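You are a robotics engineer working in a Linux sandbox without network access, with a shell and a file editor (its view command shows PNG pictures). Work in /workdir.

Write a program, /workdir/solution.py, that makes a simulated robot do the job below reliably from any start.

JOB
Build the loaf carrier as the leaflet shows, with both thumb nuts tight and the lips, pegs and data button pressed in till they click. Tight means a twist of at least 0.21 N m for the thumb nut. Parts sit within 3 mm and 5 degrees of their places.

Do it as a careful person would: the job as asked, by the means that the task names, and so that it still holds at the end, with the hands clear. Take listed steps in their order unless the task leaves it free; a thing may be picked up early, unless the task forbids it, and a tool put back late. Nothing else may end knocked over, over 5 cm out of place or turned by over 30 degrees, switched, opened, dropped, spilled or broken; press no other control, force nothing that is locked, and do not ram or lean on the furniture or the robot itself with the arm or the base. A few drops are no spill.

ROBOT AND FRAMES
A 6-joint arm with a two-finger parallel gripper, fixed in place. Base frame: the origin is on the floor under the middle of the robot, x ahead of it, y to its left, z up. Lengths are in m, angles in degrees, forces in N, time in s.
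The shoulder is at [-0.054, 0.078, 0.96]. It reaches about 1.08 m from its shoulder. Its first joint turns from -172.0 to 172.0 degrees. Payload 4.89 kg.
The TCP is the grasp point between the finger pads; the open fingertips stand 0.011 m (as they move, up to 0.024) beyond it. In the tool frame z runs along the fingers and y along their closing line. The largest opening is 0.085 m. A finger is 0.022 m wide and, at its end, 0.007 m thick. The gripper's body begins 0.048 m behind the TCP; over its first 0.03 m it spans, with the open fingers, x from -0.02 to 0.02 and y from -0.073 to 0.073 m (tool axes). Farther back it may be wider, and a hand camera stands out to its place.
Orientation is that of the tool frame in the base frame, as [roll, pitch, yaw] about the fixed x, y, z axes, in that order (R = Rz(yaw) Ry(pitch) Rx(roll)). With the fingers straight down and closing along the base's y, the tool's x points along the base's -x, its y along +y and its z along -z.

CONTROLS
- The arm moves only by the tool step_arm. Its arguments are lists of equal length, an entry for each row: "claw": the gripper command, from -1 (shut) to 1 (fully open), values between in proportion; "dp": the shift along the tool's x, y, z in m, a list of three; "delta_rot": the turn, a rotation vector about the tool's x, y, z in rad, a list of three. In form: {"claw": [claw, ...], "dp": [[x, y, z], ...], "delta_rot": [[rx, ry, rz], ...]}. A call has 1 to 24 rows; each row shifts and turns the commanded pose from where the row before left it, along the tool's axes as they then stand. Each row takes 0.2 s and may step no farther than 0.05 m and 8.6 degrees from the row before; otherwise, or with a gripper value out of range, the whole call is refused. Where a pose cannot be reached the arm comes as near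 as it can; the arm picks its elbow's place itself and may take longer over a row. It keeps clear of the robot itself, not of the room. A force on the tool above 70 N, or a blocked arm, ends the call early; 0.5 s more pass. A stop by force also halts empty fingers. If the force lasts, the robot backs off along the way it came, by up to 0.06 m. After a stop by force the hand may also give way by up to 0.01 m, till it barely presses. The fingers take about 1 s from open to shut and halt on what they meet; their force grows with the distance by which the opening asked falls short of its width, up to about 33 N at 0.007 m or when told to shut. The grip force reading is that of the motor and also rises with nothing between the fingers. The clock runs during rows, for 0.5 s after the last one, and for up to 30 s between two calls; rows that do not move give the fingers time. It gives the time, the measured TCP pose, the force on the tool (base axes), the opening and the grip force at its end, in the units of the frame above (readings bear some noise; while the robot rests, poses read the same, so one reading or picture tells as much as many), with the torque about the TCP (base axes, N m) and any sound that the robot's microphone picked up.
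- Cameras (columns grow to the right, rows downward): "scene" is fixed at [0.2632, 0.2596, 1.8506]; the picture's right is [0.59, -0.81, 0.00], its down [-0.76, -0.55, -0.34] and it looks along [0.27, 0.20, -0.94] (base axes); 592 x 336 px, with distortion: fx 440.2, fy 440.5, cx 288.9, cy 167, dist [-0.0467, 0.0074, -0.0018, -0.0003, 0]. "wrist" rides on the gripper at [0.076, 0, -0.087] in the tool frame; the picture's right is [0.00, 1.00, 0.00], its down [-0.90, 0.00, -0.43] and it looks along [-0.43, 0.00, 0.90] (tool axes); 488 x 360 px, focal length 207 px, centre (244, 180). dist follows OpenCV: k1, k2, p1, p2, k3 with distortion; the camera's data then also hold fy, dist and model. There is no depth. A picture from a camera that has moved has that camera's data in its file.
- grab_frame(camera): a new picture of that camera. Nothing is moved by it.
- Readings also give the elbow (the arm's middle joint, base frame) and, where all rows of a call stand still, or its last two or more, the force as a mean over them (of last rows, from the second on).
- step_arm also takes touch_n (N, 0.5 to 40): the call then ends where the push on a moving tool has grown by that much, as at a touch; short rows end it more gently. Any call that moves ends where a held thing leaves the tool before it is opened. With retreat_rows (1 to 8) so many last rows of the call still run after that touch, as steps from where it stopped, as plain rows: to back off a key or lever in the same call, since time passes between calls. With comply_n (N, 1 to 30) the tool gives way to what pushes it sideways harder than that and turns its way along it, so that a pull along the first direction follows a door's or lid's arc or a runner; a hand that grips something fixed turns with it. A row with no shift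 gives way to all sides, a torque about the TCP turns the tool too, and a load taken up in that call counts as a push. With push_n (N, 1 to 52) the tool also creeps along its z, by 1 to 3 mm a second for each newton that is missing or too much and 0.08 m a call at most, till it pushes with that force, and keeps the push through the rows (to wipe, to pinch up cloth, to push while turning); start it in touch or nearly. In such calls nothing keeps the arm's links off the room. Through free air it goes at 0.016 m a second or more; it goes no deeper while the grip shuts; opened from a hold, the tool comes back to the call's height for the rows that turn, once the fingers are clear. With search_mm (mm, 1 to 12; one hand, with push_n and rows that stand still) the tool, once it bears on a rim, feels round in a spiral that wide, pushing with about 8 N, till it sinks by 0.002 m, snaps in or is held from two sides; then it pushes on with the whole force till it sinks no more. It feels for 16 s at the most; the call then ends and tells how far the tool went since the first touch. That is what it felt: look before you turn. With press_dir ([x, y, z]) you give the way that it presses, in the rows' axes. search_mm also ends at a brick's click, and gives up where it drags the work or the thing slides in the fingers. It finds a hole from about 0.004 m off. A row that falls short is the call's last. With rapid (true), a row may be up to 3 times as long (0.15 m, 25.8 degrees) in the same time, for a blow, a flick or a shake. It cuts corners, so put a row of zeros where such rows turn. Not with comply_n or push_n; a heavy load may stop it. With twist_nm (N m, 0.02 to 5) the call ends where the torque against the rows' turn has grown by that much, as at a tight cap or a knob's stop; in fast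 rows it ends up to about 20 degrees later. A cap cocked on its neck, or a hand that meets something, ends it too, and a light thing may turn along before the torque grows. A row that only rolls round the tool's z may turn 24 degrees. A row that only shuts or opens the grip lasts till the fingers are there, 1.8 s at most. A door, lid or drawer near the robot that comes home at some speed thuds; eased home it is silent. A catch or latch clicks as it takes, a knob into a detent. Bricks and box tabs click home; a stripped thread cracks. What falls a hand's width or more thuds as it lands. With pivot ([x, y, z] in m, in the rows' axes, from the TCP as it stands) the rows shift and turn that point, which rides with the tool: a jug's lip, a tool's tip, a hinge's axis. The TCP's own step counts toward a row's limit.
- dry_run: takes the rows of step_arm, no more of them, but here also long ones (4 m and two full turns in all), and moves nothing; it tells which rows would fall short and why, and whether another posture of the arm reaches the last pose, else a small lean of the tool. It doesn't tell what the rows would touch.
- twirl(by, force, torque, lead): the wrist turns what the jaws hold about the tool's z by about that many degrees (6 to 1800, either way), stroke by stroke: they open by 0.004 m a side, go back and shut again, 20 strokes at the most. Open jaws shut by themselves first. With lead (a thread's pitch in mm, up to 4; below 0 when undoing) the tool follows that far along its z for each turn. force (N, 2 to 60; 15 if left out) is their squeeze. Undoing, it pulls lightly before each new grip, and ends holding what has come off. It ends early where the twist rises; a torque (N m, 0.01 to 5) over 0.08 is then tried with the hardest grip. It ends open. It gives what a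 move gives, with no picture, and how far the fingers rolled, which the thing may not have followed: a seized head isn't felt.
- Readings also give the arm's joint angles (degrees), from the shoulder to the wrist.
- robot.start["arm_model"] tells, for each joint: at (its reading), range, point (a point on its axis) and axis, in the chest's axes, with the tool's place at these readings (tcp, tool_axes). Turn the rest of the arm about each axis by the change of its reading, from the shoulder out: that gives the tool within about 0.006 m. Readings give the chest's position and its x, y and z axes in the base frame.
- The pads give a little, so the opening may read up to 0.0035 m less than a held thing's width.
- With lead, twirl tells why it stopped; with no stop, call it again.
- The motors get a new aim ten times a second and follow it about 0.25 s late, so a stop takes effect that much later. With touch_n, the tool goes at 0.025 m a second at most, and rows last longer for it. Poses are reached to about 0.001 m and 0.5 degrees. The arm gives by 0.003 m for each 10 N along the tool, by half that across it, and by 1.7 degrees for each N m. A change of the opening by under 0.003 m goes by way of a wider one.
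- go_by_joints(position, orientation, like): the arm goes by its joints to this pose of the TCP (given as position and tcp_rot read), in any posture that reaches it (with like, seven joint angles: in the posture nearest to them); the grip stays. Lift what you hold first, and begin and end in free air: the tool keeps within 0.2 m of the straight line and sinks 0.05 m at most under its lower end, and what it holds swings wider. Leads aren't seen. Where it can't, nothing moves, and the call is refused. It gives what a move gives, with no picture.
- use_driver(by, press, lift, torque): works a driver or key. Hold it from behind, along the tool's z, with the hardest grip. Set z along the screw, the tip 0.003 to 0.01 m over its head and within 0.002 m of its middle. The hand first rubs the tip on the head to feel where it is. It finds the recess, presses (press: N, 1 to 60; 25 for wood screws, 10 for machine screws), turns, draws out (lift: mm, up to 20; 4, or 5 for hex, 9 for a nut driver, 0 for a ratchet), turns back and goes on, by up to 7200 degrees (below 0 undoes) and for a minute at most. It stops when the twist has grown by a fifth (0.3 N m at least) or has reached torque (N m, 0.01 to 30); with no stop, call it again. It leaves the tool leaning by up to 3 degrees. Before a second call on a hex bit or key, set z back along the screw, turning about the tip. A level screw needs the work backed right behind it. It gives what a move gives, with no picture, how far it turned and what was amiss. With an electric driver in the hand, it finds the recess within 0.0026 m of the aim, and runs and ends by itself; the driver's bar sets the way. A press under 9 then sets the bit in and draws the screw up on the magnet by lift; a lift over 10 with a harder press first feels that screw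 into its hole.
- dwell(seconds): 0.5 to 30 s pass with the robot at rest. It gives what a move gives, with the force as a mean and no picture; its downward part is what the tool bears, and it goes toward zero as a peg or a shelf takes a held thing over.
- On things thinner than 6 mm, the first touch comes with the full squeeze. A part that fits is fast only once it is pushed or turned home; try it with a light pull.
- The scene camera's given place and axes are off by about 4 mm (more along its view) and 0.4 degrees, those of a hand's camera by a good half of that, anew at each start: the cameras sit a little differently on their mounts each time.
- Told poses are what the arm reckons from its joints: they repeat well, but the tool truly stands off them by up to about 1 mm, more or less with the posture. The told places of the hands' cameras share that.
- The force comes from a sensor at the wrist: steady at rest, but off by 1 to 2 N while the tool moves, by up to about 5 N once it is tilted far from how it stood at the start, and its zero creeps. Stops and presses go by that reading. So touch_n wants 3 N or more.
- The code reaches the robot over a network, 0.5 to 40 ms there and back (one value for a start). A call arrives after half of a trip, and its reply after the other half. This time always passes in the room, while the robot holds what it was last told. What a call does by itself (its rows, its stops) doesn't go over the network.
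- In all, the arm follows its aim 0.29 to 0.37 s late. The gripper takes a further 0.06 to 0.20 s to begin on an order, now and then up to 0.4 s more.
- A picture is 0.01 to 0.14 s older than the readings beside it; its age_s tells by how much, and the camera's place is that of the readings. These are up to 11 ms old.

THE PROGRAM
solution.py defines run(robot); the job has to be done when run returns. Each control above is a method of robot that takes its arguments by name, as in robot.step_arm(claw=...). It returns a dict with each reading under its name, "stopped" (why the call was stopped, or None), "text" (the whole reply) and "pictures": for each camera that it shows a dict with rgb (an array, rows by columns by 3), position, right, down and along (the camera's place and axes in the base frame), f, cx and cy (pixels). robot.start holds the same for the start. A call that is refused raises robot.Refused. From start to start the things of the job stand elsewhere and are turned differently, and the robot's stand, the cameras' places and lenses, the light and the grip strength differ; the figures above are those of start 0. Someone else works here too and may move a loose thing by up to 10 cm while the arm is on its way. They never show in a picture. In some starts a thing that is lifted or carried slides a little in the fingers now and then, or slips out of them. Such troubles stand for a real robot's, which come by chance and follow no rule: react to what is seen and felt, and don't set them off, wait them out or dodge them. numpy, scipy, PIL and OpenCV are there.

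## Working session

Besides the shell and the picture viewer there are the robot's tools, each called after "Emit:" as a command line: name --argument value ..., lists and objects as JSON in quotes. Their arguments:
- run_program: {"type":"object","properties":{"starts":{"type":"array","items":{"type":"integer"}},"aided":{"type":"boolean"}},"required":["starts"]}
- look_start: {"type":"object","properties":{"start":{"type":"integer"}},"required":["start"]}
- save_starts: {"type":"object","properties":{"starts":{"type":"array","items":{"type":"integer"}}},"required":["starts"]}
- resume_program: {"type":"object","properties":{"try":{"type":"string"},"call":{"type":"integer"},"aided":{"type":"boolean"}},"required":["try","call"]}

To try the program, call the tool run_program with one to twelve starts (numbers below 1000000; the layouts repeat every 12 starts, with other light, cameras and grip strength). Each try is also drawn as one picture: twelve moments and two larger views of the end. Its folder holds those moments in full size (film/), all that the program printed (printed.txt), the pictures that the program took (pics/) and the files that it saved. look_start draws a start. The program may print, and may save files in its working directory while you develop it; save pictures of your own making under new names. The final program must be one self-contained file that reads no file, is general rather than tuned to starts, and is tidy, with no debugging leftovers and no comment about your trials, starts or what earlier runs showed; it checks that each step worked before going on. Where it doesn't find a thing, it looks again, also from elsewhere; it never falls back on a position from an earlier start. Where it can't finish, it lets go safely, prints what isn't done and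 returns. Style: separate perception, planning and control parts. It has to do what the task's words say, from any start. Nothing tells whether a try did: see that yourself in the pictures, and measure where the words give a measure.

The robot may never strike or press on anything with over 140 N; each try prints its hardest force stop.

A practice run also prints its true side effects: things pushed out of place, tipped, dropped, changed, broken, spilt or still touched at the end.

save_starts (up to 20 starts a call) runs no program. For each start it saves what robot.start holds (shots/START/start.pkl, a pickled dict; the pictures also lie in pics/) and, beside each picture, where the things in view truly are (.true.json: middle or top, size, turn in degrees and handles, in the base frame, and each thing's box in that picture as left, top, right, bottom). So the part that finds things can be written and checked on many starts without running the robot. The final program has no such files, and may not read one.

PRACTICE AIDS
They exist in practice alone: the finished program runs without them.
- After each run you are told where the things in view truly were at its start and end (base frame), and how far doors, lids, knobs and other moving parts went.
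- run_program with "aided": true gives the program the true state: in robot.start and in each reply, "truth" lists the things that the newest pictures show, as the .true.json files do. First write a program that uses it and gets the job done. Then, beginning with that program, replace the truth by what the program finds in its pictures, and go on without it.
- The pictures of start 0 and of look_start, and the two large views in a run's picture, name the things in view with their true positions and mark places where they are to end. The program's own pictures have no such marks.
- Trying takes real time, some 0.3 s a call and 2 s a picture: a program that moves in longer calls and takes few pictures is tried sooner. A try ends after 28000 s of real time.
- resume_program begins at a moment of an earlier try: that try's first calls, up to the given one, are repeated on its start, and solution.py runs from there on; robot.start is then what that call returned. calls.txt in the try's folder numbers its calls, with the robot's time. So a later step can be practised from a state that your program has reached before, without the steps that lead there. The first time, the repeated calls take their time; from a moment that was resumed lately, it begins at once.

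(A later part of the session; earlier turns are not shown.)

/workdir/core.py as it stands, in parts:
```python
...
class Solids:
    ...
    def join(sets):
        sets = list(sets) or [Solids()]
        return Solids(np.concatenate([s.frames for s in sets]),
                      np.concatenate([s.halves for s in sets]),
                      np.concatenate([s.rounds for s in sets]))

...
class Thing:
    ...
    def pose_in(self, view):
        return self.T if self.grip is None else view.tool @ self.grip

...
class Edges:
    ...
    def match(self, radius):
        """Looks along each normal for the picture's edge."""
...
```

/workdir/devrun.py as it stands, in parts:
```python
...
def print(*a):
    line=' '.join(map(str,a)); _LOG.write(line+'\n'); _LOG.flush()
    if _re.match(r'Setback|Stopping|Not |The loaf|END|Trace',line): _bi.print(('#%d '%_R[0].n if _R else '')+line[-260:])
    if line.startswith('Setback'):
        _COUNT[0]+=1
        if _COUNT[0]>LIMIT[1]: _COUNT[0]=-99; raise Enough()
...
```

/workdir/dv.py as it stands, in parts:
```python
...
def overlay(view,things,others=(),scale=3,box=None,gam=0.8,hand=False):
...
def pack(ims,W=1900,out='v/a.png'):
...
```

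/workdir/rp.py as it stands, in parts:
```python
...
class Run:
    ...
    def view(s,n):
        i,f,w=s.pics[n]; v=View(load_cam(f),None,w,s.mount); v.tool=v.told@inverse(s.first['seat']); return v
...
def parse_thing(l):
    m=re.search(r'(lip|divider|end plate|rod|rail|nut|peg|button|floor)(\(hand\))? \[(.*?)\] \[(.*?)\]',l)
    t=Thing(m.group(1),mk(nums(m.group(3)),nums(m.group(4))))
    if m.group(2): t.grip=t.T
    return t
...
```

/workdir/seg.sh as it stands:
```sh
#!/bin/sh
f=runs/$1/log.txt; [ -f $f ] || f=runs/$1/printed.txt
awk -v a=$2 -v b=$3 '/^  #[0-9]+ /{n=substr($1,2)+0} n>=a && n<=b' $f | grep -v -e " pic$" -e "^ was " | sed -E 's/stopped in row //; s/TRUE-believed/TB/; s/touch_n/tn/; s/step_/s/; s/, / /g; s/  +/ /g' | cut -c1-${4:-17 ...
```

```bash
cd /workdir; cat t31.py; cat > t55.py <<'E'
# in-hand pictures with overlay: run:n ...
from rp import *
ims=[]
def held(R,n):
    i=R.pics[n][0]; l=next(x for x in R.L[i+1:i+4] if x.startswith(' hand')); return parse_thing(l)
if __name__=='__main__':
  for spec in sys.argv[1:]:
    name,ns=spec.split(':'); R=Run(name)
    for n in map(int,ns.split(',')):
        v=R.view(n); t=held(R,n); t.T=t.pose_in(v)
        a=cv2.resize(v.rgb,None,fx=2,fy=2,interpolation=cv2.INTER_CUBIC); b=overlay(v,[t],[],scale=2)
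        ims+=[a[200:640,290:690],b[200:640,290:690]]
  pack(ims,W=1970)
E
python t55.py 033_start228:406,408 032_start224:425,427; ./seg.sh 033_start230 321 359 150 | grep -v "w85"
```

```text
# raw pictures: t31.py run:call ...
from rp import *
ims=[]; C={}
for spec in sys.argv[1:]:
    name,ns=spec.split(':')
    R=C.setdefault(name,Run(name))
    for n in ns.split(','):
        n=min(k for k in R.pics if k>=int(n)); im=R.view(n).rgb[:,:,::-1].copy(); cv2.putText(im,'%s:%d'%(name[-2:],n),(5,15),0,0.5,(0,255,255),1); ims.append(im)
pack(ims,W=1970)
 track rod [674.1 138.5 756. ] [-0. 0. -0.] m0.21 TB [10.9 16.5 -1. ] yaw -88.0 tilt 18
 reconsidered True rod [674. 138.6 756.2] [ 0.5 18.1 60.1] m0.56 TB [1.5 1. 1.7] yaw -88.0 tilt 18
 track rod [663.7 133.6 774.1] [-180. 77.3 -43.4] m0.55 TB [-2.6 7.5 -4.3] yaw -141.0 tilt 101
 reconsidered True rod [663.7 133.6 774.1] [-180. 77.3 -43.4] m0.55 TB [-2.6 7.5 -4.3] yaw -141.0 tilt 101 (3.1s)
 found 
== t614 #321 CARRY rod [674. 138.6 756.2] [ 0.5 18.1 60.1] m0.56 -> floor cost 0.2 lean 0 open 28
 #323 t624 s14 [698.8 180. 902.2] [179.3 -18.1 -119.8] F[-1.4 -1.1 0.5] T[0.16 -0.21 0.05] w28.4 
 track rod [674.9 139.8 756.2] [ 0.5 18.1 61. ] m0.59 TB [ 0.9 -0.4 1.7] yaw -88.0 tilt 18
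 #325 t625 s2 [696.9 178.5 891.8] [179.3 -18.1 -118.9] F[-1.4 -0.7 0.0] T[0.11 -0.19 0.05] w28.4 
 #326 t627 s7 tn=8 [691.8 169.3 859.1] [179.3 -18.1 -118.9] F[-1.4 -0.9 0.3] T[0.13 -0.2 0.05] w28.4 
 #327 t628 s1 [691.9 169.1 859.3] [179.5 -18.1 -118.9] F[-0.8 -1.4 0.4] T[0.06 -0.3 0.11] w11.9 
 #328 t630 s6 [691.6 168.8 877.3] [179.4 -18.1 -118.9] F[-1.6 -1.1 -0.8] T[0.15 -0.24 0.03] w11.9 
 hand slid=True rod(hand) [ 1.6 -0.1 110.7] [180. -1.9 180. ] m0.53 TB [ 0.8 -0.9 4. ] yaw -89.0 tilt 18
 #330 t636 s23 [684.2 584.5 898.5] [180.0 1.8 -118.5] F[0.0 0.2 0.3] T[-0.04 -0.01 0.02] w11.9 
 hand slid=False rod(hand) [ 1.7 -0.2 110.7] [179.9 -1.9 180. ] m0.53 TB [ 0.7 -1.3 3.8] yaw -90.0 tilt 2
 floor 0.73 floor [643.7 424.9 756.4] [0. 0. 1.4] m0.00 TB [1.3 0.1 0.1] yaw -89.0 tilt 0
 #332 t638 s4 tn=7 [684. 584.4 883. ] [179.9 1.8 -118.5] F[-0.6 -0.3 -0.5] T[0.02 -0.08 0.02] w11.9 
 #333 t639 s2 [684. 584.4 883.1] [180.0 1.8 -118.5] F[0.1 -0.4 -0.5] T[0.04 0.03 0.04] w11.9 
 #334 t640 s2 [685. 584.8 882.7] [179.9 1.8 -118.5] F[-0.2 0.2 -0.1] T[-0.04 -0.03 0.02] w11.9 
 lined [-0.2 -0.6 0.3] 0.17
 #335 t643 s11 tn=7 [685.1 583.9 863.7] [179.9 2.0 -118.5] F[0.4 -1.2 3.6] T[-0.17 -0.03 0.01] w11.9 
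 left -3.3
 #336 t644 s1 [684.9 584.3 862.4] [179.9 2.0 -118.5] F[0.2 0.2 -0.3] T[-0.02 0.02 0.01] w19.5 
 #337 t646 s6 [683.8 582.7 907.3] [179.9 2.0 -118.5] F[0.1 0.1 -0.2] T[-0.01 0.01 0.0] w19.5 
 floor 0.70 floor [643.9 424.9 756.4] [0. 0. 1.5] m0.00 TB [1.1 0.1 0.1] yaw -89.0 tilt 0
 height 0.0 rod [685.7 586.1 756.4] [0. 0. 1.5] m0.69 TB [ 1.3 -0.1 0.6] yaw -89.0 tilt 0
== t646 #338 CARRY rod [663.7 133.6 774.1] [-180. 77.3 -43.4] m0.55 -> floor cost 3.6 lean 7 open 28
 #339 t651 s24 [693.8 103.9 797.3] [-180.0 -70.5 136.4] F[-0.1 1.3 -1.9] T[0.08 0.15 0.06] w28.4 
 #340 t653 s3 [693.8 103.7 791.2] [180.0 -70.5 136.5] F[-0.3 1.6 -2.1] T[0.13 0.17 0.08] w28.4 
 track rod [580.1 212.6 748.5] [ -0. 77.3 -41.5] m0.56 TB [-4.5 5.8 -4.3] yaw -142.0 tilt 101
 #342 t654 s2 [688.2 115.8 787.1] [179.9 -70.5 138.5] F[-0.2 0.3 -2.0] T[0.17 0.15 -0.02] w28.4 
 #343 t656 s7 tn=8 [664.2 137.7 775.7] [-180.0 -70.5 138.5] F[-0.3 1.0 -2.3] T[0.16 0.18 0.02] w28.4 
 #344 t657 s1 [664.2 137.7 775.7] [-180.0 -70.5 138.5] F[-0.2 1.8 -1.7] T[0.12 0.15 0.06] w11.9 
 #345 t659 s6 [664.4 137.5 793.1] [-180.0 -70.5 138.5] F[-0.2 1.5 -2.9] T[0.11 0.2 0.07] w11.9 
 hand slid=True rod(hand) [-43.9 0.1 111.2] [-180. 21.3 180. ] m0.47 TB [-13. 13.3 22.1] yaw -143.0 tilt 101
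 #347 t665 s24 [ 693.1 265.4 1053.8] [-179.9 -21.2 -88.6] F[-1.4 -1.0 -0.2] T[0.16 -0.17 0.08] w11.9 
 #348 t667 s7 [693.4 266.7 909.1] [-179.7 -21.6 -88.7] F[-1.6 -0.1 8.5] T[0.01 -0.18 0.12] w11.6 
 hand slid=True rod(hand) [-90.7 0.1 93.6] [-180. 42.7 180. ] m0.23 TB [ 1.2 33.9 -27.9] yaw -58.0 tilt 0
 floor 0.57 floor [643. 425.2 756.4] [0. 0. 1.5] m0.00 TB [ 2. -0.2 0.1] yaw -89.0 tilt 0
 #350 t670 s5 [692.6 262.8 914.8] [179.7 -42.1 -88.4] F[-2.3 -3.1 -0.9] T[0.29 -0.23 0.22] w11.6 
 hand slid=False rod(hand) [-90.8 0.1 93.4] [180. 42.7 180. ] m0.26 TB [ 1.5 62.5 -27.2] yaw -58.0 tilt 0
 floor 0.56 floor [644. 425.5 756.4] [0. 0. 1.4] m0.00 TB [ 1. -0.5 0.1] yaw -89.0 tilt 0
 #352 t672 s4 tn=7 [694.1 263.3 902. ] [-179.9 -43.0 -88.7] F[-2.7 -2.7 0.4] T[0.35 -0.24 0.27] w11.6 
 #353 t673 s2 [694.1 263.3 902. ] [-179.9 -43.0 -88.7] F[-2.7 -2.2 0.9] T[0.37 -0.25 0.28] w11.6 
 #354 t674 s2 [694.1 263.1 902.8] [179.9 -42.5 -88.6] F[-2.7 -3.1 -0.5] T[0.36 -0.25 0.27] w11.6 
 lined [-0. 0.3 -0.2] 0.26
 #355 t675 s11 tn=7 [694.7 264.4 900.6] [-179.9 -42.8 -88.7] F[-2.7 -0.7 0.8] T[0.31 -0.28 0.29] w11.6 5: touch 
 left 14.0
 #356 t678 s11 tn=10 [694.2 264.3 883.4] [-179.8 -43.3 -88.7] F[-2.7 2.7 6.2] T[0.14 -0.27 0.3] w11.6 
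 left -3.2
 #357 t680 s1 [694. 264.6 883. ] [-179.8 -43.3 -88.7] F[-2.9 -3.2 0.3] T[0.36 -0.26 0.28] w19.1 
 #358 t682 s6 [693.8 292.3 913.4] [180.0 -42.8 -88.5] F[-2.4 -3.6 -0.5] T[0.33 -0.22 0.24] w19.1 
 floor 0.66 floor [644. 425.3 756.4] [0. 0. 1.3] m0.00 TB [ 1. -0.3 0.1] yaw -89.0 tilt 0
 height None rod [693.6 266.4 756.4] [0. 0. 1.3] m0.12 TB [-0.6 63.6 0.6] yaw -56.0 tilt 0
Setback: the rod is not seen in its place.
== t682 #359 REVIEW [694. 266. 814.]
== t682 #359 LOCATE_FLOOR
```

View /workdir/v/a.png

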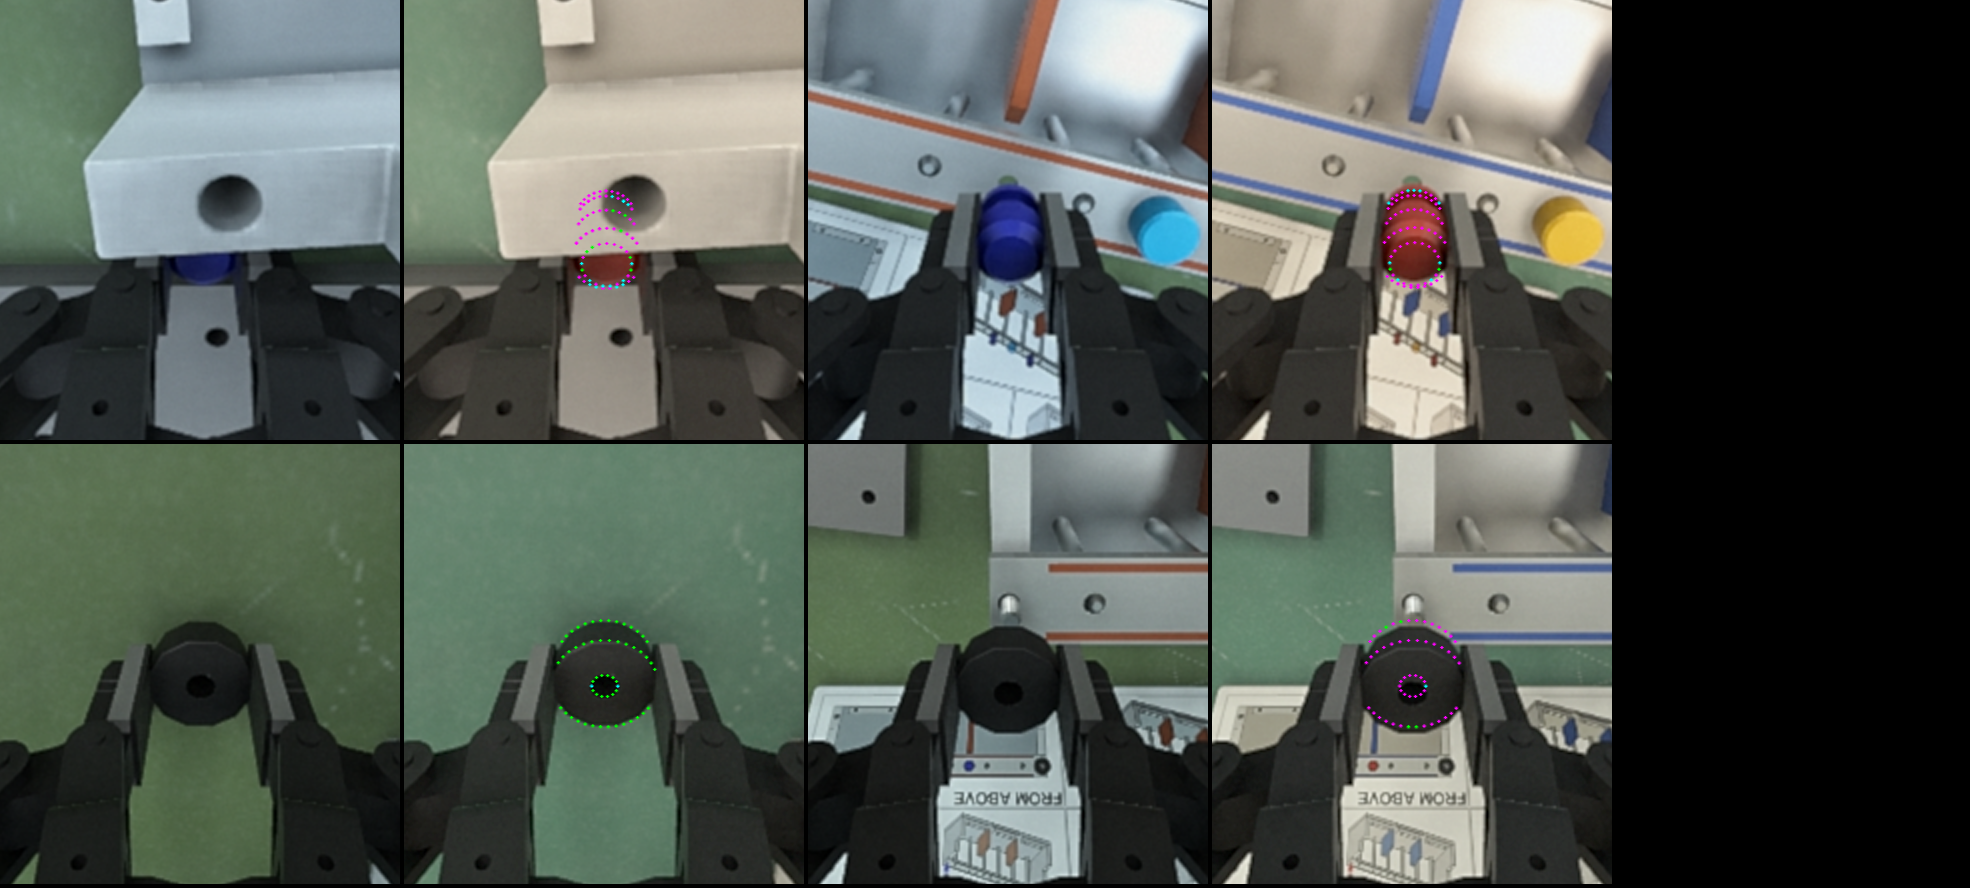

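```bash
cd /workdir; cat > t56.py <<'E'
import glob,re,collections,numpy as np
D=collections.defaultdict(list)
for f in sorted(glob.glob('runs/03[0-3]*/log.txt')):
    L=open(f).read().split('\n'); n=0; first=True
    for i,l in enumerate(L):
        if l.endswith(' pic'): n=int(l.split()[0][1:])
        if 'CARRY' in l: k=0
        m=re.match(r' hand slid=(\w+) (.*)\(hand\).* m(\d\.\d+)',l)
        if m:
            nxt=[]
            for x in L[i+1:]:
                if x.startswith('== t') : break
                if x.startswith('Setback'): nxt.append(x[9:40]); break
                if 'SEARCH' in x: nxt.append('S')
            D[m.group(2)].append((float(m.group(3)),f[5:8]+'_start'+f.split('start')[1].split('/')[0]+':%d'%n,k,m.group(1)[0],''.join(nxt))); k+=1
for kind,v in D.items():
    v.sort(); a=np.array([x[0] for x in v]); print(kind,len(v),np.percentile(a,[2,5,10,50]).round(2))
    for x in v[:9]: print('   ',*x)
E
python t56.py
```

```text
lip 307 [0.61 0.68 0.74 0.86]
    0.0 030_start134:99 0 F 
    0.0 031_start206:76 0 F 
    0.0 032_start218:75 0 F 
    0.0 033_start230:73 0 F 
    0.54 032_start218:78 1 F 
    0.58 033_start228:44 1 F 
    0.61 030_start132:131 2 F 
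    0.61 032_start222:82 0 F 
    0.61 032_start225:79 1 F 
peg 180 [0.53 0.62 0.64 0.71]
    0.12 033_start228:408 1 F the peg is not seen in its plac
    0.36 032_start219:429 1 F 
    0.41 032_start225:93 0 F the peg is not seen as it was p
    0.5 031_start213:93 0 F 
    0.56 033_start228:406 0 T the peg is not seen in its plac
    0.57 032_start222:454 0 F 
    0.61 032_start227:400 0 F 
    0.61 033_start236:533 1 F 
    0.62 031_start208:496 0 F 
divider 191 [0.6  0.66 0.72 0.78]
    0.53 031_start211:166 0 F 
    0.54 031_start210:193 0 F 
    0.59 030_start135:175 0 F 
    0.59 032_start219:129 1 F 
    0.6 032_start222:130 0 F 
    0.6 032_start227:134 0 F 
    0.61 032_start226:117 1 F 
    0.61 032_start227:137 1 F 
    0.62 032_start219:126 0 F 
end plate 224 [0.61 0.64 0.66 0.77]
    0.48 032_start224:175 1 T SS
    0.55 030_start134:305 1 F 
    0.58 031_start207:290 2 F 
    0.6 031_start210:254 1 F 
    0.61 031_start207:279 1 F S
    0.62 030_start132:483 1 F 
    0.62 031_start208:166 2 F 
    0.62 032_start224:173 0 F SS
    0.63 031_start205:201 2 F 
rod 546 [0.38 0.41 0.44 0.55]
    0.23 033_start230:349 1 T the rod is not seen in its plac
    0.26 033_start230:351 2 F the rod is not seen in its plac
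    0.3 030_start141:701 2 T the rod keeps moving in the fin
    0.31 031_start207:302 1 F 
    0.33 030_start141:660 0 T the rod cannot be put down as i
    0.33 030_start141:705 4 T the rod keeps moving in the fin
    0.34 030_start141:259 1 F 
    0.34 032_start218:246 1 F 
    0.36 030_start141:699 1 T the rod keeps moving in the fin
rail 94 [0.57 0.62 0.63 0.78]
    0.45 031_start214:286 2 T 
    0.48 032_start221:362 1 F SSthe rail does not go in.
    0.59 033_start236:350 1 F S
    0.61 032_start222:338 1 F 
    0.62 032_start216:284 1 F 
    0.62 032_start221:360 0 F SSthe rail does not go in.
    0.63 030_start132:787 1 F 
    0.63 031_start204:285 1 F 
    0.63 032_start224:361 1 F 
nut 206 [0.55 0.61 0.65 0.73]
    0.06 032_start224:427 1 F the nut is held askew.
    0.28 031_start210:442 1 F 
    0.39 031_start210:440 0 T 
    0.52 032_start222:389 0 F 
    0.55 032_start223:92 0 F 
    0.57 033_start235:93 0 F 
    0.58 032_start222:391 1 F 
    0.59 032_start227:326 1 F 
    0.6 032_start219:318 0 F 
button 79 [0.66 0.67 0.68 0.75]
    0.57 031_start207:115 0 F a part has slipped in the finge
    0.65 032_start227:385 1 F 
    0.66 033_start239:421 1 F 
    0.67 031_start205:440 1 F 
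    0.67 031_start207:206 0 F 
    0.67 033_start236:499 1 F 
    0.68 030_start134:922 1 F 
    0.68 031_start204:371 0 F 
    0.68 031_start204:373 1 F 
```

```bash
cd /workdir; ls; wc -l src/*.py; cat src/45_scene.py
```

```text
ba.py
build.sh
build0.sh
core.py
dev.py
devrun.py
dims.py
ds.py
dv.py
e1.py
e2.py
e3.py
e4.py
e5.py
e6.py
ed.py
exp.py
fake.py
kin.py
lab.py
labbuild.sh
lg.sh
lib0.py
log.txt
m9.npy
mosaic.py
oracle.txt
pfit.py
pics
rect.py
rp.py
runs
seg.sh
shots
small.py
solution.py
src
src_bak1
src_bak2
src_bak3
src_bak4
src_bak5
src_bak6
src_bak7
src_bak8
src_bak9
start0
t1.py
t10.py
t11.py
t12.py
t13.py
t14.py
t15.py
t16.py
t17.py
t18.py
t19.py
t2.py
t20.py
t21.py
t22.py
t23.py
t24.py
t25.py
t26.py
t27.py
t28.py
t29.py
t3.py
t30.py
t31.py
t32.py
t33.py
t34.py
t35.py
t36.py
t37.py
t38.py
t39.py
t4.py
t40.py
t41.py
t42.py
t43.py
t44.py
t45.py
t46.py
t47.py
t48.py
t49.py
t5.py
t50.py
t51.py
t52.py
t53.py
t54.py
t55.py
t56.py
t6.py
t7.py
t8.py
t9.py
v
x1.py
x2.py
x3.py
x4.py
x9.npy
    20 src/00_head.py
   276 src/10_geometry.py
   251 src/20_parts.py
   322 src/30_fit.py
   575 src/40_find.py
   301 src/45_scene.py
   236 src/50_reach.py
   308 src/60_grasps.py
   236 src/65_strategy.py
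   116 src/70_arm.py
   463 src/75_hand.py
   250 src/80_job.py
     8 src/90_run.py
  3362 total
# ======================================================================
# Perception, part 3: keeping track of the scene
# ======================================================================

class Scene:
    """What is believed to stand where."""

    def __init__(self, things=(), bench=None):
        self.things, self.bench = list(things), bench
        self.phantoms = []          # parts that were believed in, but were not there

    def loose(self, *kinds):
        return [t for t in self.things if t.kind in kinds and t.place is None]

    def mounted(self, *kinds):
        return [t for t in self.things if t.place is not None and t.kind in (kinds or PLACES)]

    def one(self, kind):
        return next(iter(self.loose(kind)), None)

    @property
    def floor(self):
        return self.one('floor')

    def missing(self, kind):
        return len(PLACES[kind]) - len(self.loose(kind)) - len(self.mounted(kind))

    def strike_off(self, thing):
        self.things.remove(thing)
        self.phantoms.append(thing)

    def is_phantom(self, thing):
        return thing.match < FINE_MATCH + 0.05 and any(
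            t.kind == thing.kind and t.solids().distance([thing.middle])[0] < 0.004 for t in self.phantoms)

    def free_places(self, kind):
        taken = [t.place for t in self.mounted(kind)]
        return [pose(p) for p in PLACES[kind] if not any(np.allclose(pose(p), T) for T in taken)]

    def free_slots(self, kind):
        """The rack that has slots for a kind of part, and those of them that are empty."""
        for name, slots in SLOTS.items():
            rack, poses = self.one(name), [pose(p) for k, p in slots if k == kind]
            if rack and poses:
                standing = [t.p for t in self.loose(kind) if t.grip is None]
                return rack, [T for T in poses if all(np.linalg.norm((rack.T @ T)[:3, 3] - p) > 0.01
                                                      for p in standing)]
        return None, []

    def mount(self, thing, place, fast=False):
        thing.place, thing.T = pose(place[:3, 3]), self.floor.T @ pose(place[:3, 3])
        thing.fast = fast or thing.kind not in SNAPS + ('nut',)

    def set_floor(self, T):
        self.floor.T = T
        for thing in self.mounted():
            thing.T = T @ thing.place

    def assembly(self):
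        """The floor with all that is fast on it as one thing, and the other things."""
        shape, fast = Shape().add(SHAPES['floor'], np.eye(4)), [t for t in self.mounted() if t.fast]
        for thing in fast:
            shape.add(thing.shape, thing.place)
        return (Thing('floor', self.floor.T, shape),
                [t for t in self.things if t is not self.floor and t not in fast])


FIXTURES = ('floor', 'rail', 'rod rack', 'plate rack', 'leaflet')
WORKSPACE = ((0.1, -1.1), (1.3, 1.2))
FLOOR_MATCH = 0.3
SEATED = 0.002
SLIDE_MARGIN = 0.035    # how much better a view has to agree with a slide than with none
PINCH = np.array([0, 0, 0.012])     # where the pads bear, in the tool frame


def unlikeliness(offsets, *sigmas):
    """A sweep's penalty for offsets that are large beside the expected ones."""
    return 0.3 * ((offsets / sigmas) ** 2).sum(axis=1)


class Eyes:
    """Takes pictures with the hand's camera and keeps the scene up to date with them."""

    def __init__(self, robot, arm, scene):
        self.robot, self.arm, self.scene, self.mount = robot, arm, scene, Mount()
        first = View(robot.start['pictures']['wrist'], arm.tool, arm.opening, self.mount)
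        self.seat = inverse(arm.tool) @ first.told
        self.palette = None

    def look(self):
        picture = self.robot.grab_frame(camera='wrist')['pictures']['wrist']
        view = View(picture, None, self.arm.opening, self.mount)
        view.tool = view.told @ inverse(self.seat)
        for thing in self.scene.things:
            thing.T = thing.pose_in(view)
        return view

    # ---- finding --------------------------------------------------------

    def find_fixtures(self, views):
        """Finds the bench and the large things on it. Returns the kinds that are still missing."""
        scene, self.palette = self.scene, Palette(views)
        finder = Finder(self.palette, views, scene.things)
        scene.bench = finder.overview(*WORKSPACE, 0.004).bench()
        for kind in FIXTURES:
            T = None if scene.one(kind) else finder.fixture(
                kind, stocked(kind), finder.overview(*WORKSPACE, 0.004), scene.bench)
            if T is not None:
                scene.things += [Thing(kind, T)] + [Thing('rest', T)] * (kind == 'rail')
                scene.things += [Thing(part, T @ pose(p)) for part, p in STOCK.get(kind, ())]
        return [kind for kind in FIXTURES if not scene.one(kind)]

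    def calibrate(self, views):
        """Fits the camera's seat to the open pads and the large things, then the others one by one."""
        pads = Thing('pads', views[0].tool, PADS)
        pads.grip = np.eye(4)
        offsets = grid((0.005, 0.0005), (0.005, 0.0005), (0.011, 0.001), *[(0, 1)] * 3)
        offsets[:, :3] = offsets[:, :3] @ self.seat[:3, :3].T
        sweep(pads, views[::3], (), motions(offsets, PINCH))
        self.mount.error = inverse(pads.grip @ self.seat) @ self.seat @ self.mount.error
        pads.grip = np.eye(4)
        large = self.scene.loose('floor', 'rod rack', 'plate rack', 'end plate')
        priors = {t: on_bench(t, rise=0.00005, tilt=0.01) for t in large}
        fit({pads: freedom(0, 0), **priors}, views, self.scene.things, (5, 3, 2, 2, 1.5, 1.5), self.mount)
        for thing in self.scene.things:
            if thing not in large:
                self.track(thing, nearest_views(views, thing.middle, 6), 0.006)

    def find_missing(self, views, least=POOR_MATCH):
        """Adds as many of the missing parts as the views show, and returns them."""
        scene, known = self.scene, len(self.scene.things)
        finder = Finder(self.palette, views, scene.things)
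        for kind in PLACES:
            self._find_standing(kind, views)
            if scene.missing(kind):
                found = finder.parts(kind, scene.missing(kind), scene.bench)
                found = [t for t in found if t.match > least and not scene.is_phantom(t)]
                for thing in found[:scene.missing(kind)]:
                    thing.T = topped(thing, Z)
                    scene.things.append(thing)
        return scene.things[known:]

    def _find_standing(self, kind, views):
        """Adds missing parts that stand in a rack or in a free place of the carrier."""
        scene = self.scene
        rack, slots = scene.free_slots(kind)
        places = [(rack, T) for T in slots]
        if all(not scene.free_places(k) for k in itertools.takewhile(lambda k: k != kind, PLACES)):
            places += [(scene.floor, T) for T in scene.free_places(kind)]
        for base, T in places:
            thing = Thing(kind, base.T @ T)
            near = nearest_views(views, thing.middle, 4)
            height = self.height(thing, near) if scene.missing(kind) and near else None
            if height is not None and thing.match > GOOD_MATCH:
                scene.things.append(thing)
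                if base is scene.floor:
                    scene.mount(thing, T)
                    thing.fast &= height < SEATED

    def reconsider(self, thing, views):
        """Checks a part against some views. It is found anew if it has moved a little,
        and struck off if it is not there."""
        scene, near = self.scene, nearest_views(views, thing.middle, 4)
        if not near:
            return
        if thing.place is not None:
            height = self.height(thing, near)
            if height is None:
                scene.things.remove(thing)
            elif height > SEATED:
                thing.fast = False
        elif self.track(thing, near) < FINE_MATCH + 0.05 or thing.kind in STUBBY + ('rail',):
            scene.things.remove(thing)
            found = Finder(self.palette, views, scene.things).part_at(thing.kind, thing.middle[:2])
            if found and found.match > thing.match + 0.03 and not scene.is_phantom(found):
                if np.linalg.norm(found.middle - thing.middle) > 0.008:
                    thing.failed = set()
                thing.T, thing.match = topped(found, thing.T[:3, 2]), found.match
            if thing.match > POOR_MATCH:
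                scene.things.append(thing)
            else:
                scene.phantoms.append(thing)

    def find_floor(self, views):
        """Finds the floor anew after it has been moved far. Tells whether it was found."""
        whole, others = self.scene.assembly()
        finder = Finder(self.palette, views, others)
        T = finder.fixture('floor', whole.shape, finder.overview(*WORKSPACE, 0.004), self.scene.bench)
        if T is not None:
            self.scene.set_floor(T)
        return T is not None

    # ---- tracking -------------------------------------------------------

    def shows(self, view, thing):
        """Tells whether a fair part of a thing is in view."""
        others = Solids.join(t.solids() for t in self.scene.things if t is not thing)
        return np.mean(self.palette.at(view, apply(thing.T, thing.shape.skin), others) != UNKNOWN) > 0.3

    def track(self, thing, views, reach=0.004):
        """Corrects the pose of a thing that should be about where it is believed to be."""
        if not views:
            return 0.0
        size = np.linalg.norm(np.ptp(apply(thing.T, thing.shape.skin)[:, :2], axis=0))
        spin = 0 if thing.kind in ROUND and tilt(thing.T) < 8 else min(np.degrees(reach / size), 6)
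        offsets = slid(reach, reach / 5, spin=spin)
        sweep(thing, views, self.scene.things, motions(offsets, thing.middle),
              unlikeliness(offsets, reach / 3, reach / 3, 1, 1, 1, spin + 0.01))
        fit({thing: on_bench(thing, reach / 4, spin / 2, 0.0001, 0.02)}, views, self.scene.things,
            (1.5, 1.2))
        thing.match = self.palette.likeness(thing, views, self.scene.things)
        return thing.match

    def track_floor(self, views, reach=0.003, spin=0.15, focus=None):
        """Corrects the floor's pose. Returns the share of its edges that were found, or None
        if it should not be in view at all."""
        whole, others = self.scene.assembly()
        whole.focus = focus
        if scores(whole, views, others, STAY)[1] < 10:
            return None
        offsets = slid(reach, min(reach / 4, 0.0015), spin=spin * (spin > 0.3))
        sweep(whole, views, others, motions(offsets, whole.p),
              unlikeliness(offsets, reach / 3, reach / 3, 1, 1, 1, spin))
        fit({whole: on_bench(whole, reach / 2, spin, 0.00003, 0.003)}, views, others,
            (2.5, 1.5, 1.2) if reach > 0.005 else (1.5, 1.2))
        match = sweep(whole, views, others, STAY)
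        if match > FLOOR_MATCH:
            self.scene.set_floor(whole.T)
        return match

    def height(self, thing, views):
        """How far a part stands above its pose, up to its entry; None if it is not there."""
        probe, others = Thing(thing.kind, thing.T), [t for t in self.scene.things if t is not thing]
        offsets = grid((0.0008, 0.0008), (0.0008, 0.0008), (0.018, 0.0006), *[(0, 1)] * 3)
        offsets = offsets[(offsets[:, 2] > -0.002) & (offsets[:, 2] < ENTRY[thing.kind] + 0.001)]
        sweep(probe, views, others, motions(offsets, probe.p),
              unlikeliness(offsets, 0.0004, 0.0004, 0.01, 1, 1, 1))
        thing.match = self.palette.likeness(probe, views, others)
        return probe.p[2] - thing.p[2] if thing.match > POOR_MATCH else None


class Grip:
    """Follows the pose of a held part in the fingers. The pads centre and square the part,
    so it can only shift and turn in the plane between them."""

    def __init__(self, thing, others):
        self.thing, self.others, self.start, self.views = thing, others, thing.grip, []
        self.touched = False        # whether it has been pushed against something since the last view

    def update(self, view):
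        """Takes in a new view. Tells whether the part has slid since the one before."""
        thing = self.thing
        near = grid((0.002, 0.0004), (0, 1), (0.0008, 0.0004), (0, 1), (0.3, 0.3), (0, 1))
        crosswise = thing.kind == 'rod' and abs(thing.grip[0, 2]) > 0.5
        if crosswise:       # it may stand out to one side, and its gleam looks like its edges
            wobble = np.arange(-3, 3.1, 0.5)[:, None] * np.r_[0, 0, 0, np.cross(Y, thing.grip[:3, 2])]
            near = (near[:, None] + wobble).reshape(-1, 6)
        stay, merit = self._best(view, near, unlikeliness(near, 0.006, 1, 0.004, 8, 2, 8))
        slide, rival = self._best(view, *self._slides([v.tool for v in self.views[-1:] + [view]]))
        has_slid = rival > merit + SLIDE_MARGIN * (3 if crosswise else 1)
        if has_slid or not self.views:
            self.start, self.views = (slide if has_slid else stay) @ thing.grip, []
        self.views, self.touched = self.views[-2:] + [view], False
        thing.grip = self.start
        prior = freedom((0.0005, 0.0002, 0.0005), (0.1, 0.5 if has_slid else 0.1, 0.2),
                        axes=thing.grip[:3, :3].T, pivot=apply(inverse(thing.grip), PINCH))
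        fit({thing: prior}, self.views, self.others, (1.5, 1.2))
        if has_slid:
            self.start = thing.grip
        thing.match = sweep(thing, [view], self.others, STAY)
        return has_slid

    def _best(self, view, offsets, costs):
        """The best move in the fingers near one of some offsets, and its merit."""
        def merits():
            total, count = scores(self.thing, [view], self.others, motions(offsets, PINCH))
            return total / count - costs

        best = np.argsort(-merits())[:60]
        fine = grid((0.00025, 0.00025), (0, 1), (0.00025, 0.00025), (0, 1), (0.2, 0.2), (0, 1))
        offsets = (offsets[best, None] + fine).reshape(-1, 6)
        costs = (costs[best, None] + unlikeliness(fine, 0.006, 1, 0.006, 1, 5, 1)).ravel()
        merit = merits()
        return motions(offsets[[merit.argmax()]], PINCH)[0], merit.max()

    def _slides(self, tools):
        """The ways in which the part may have slid between some tool poses, and their costs.
        Its weight draws it down and turns it; a push may also drive it up."""
        downs = np.array([unit(-T[2, :3] * (1, 0, 1)) for T in tools])
        arm = apply(self.thing.grip, self.thing.shape.middle) - PINCH
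        swing = min(0.4 + 300 * np.abs(np.cross(downs, arm)[:, 1]).max() + 6 * self.touched, 10)
        stray = 0.001 + 0.002 * np.linalg.norm(downs[0] - downs[-1])
        offsets = grid((2.5 * stray, 0.0007), (0, 1), (0.024, 0.0007), (0, 1),
                       (3 * swing, min(swing / 2, 0.7)), (0, 1))
        offsets = offsets[offsets[:, 2] > (-0.014 if self.touched else -0.001)]
        cost = unlikeliness(offsets, 8 * stray, 1, 0.1, 1, 8 * swing, 1)
        down = unit(downs.sum(axis=0))
        offsets[:, :3] = offsets[:, :3] @ [np.cross(Y, down), Y, down]
        return offsets, cost
```

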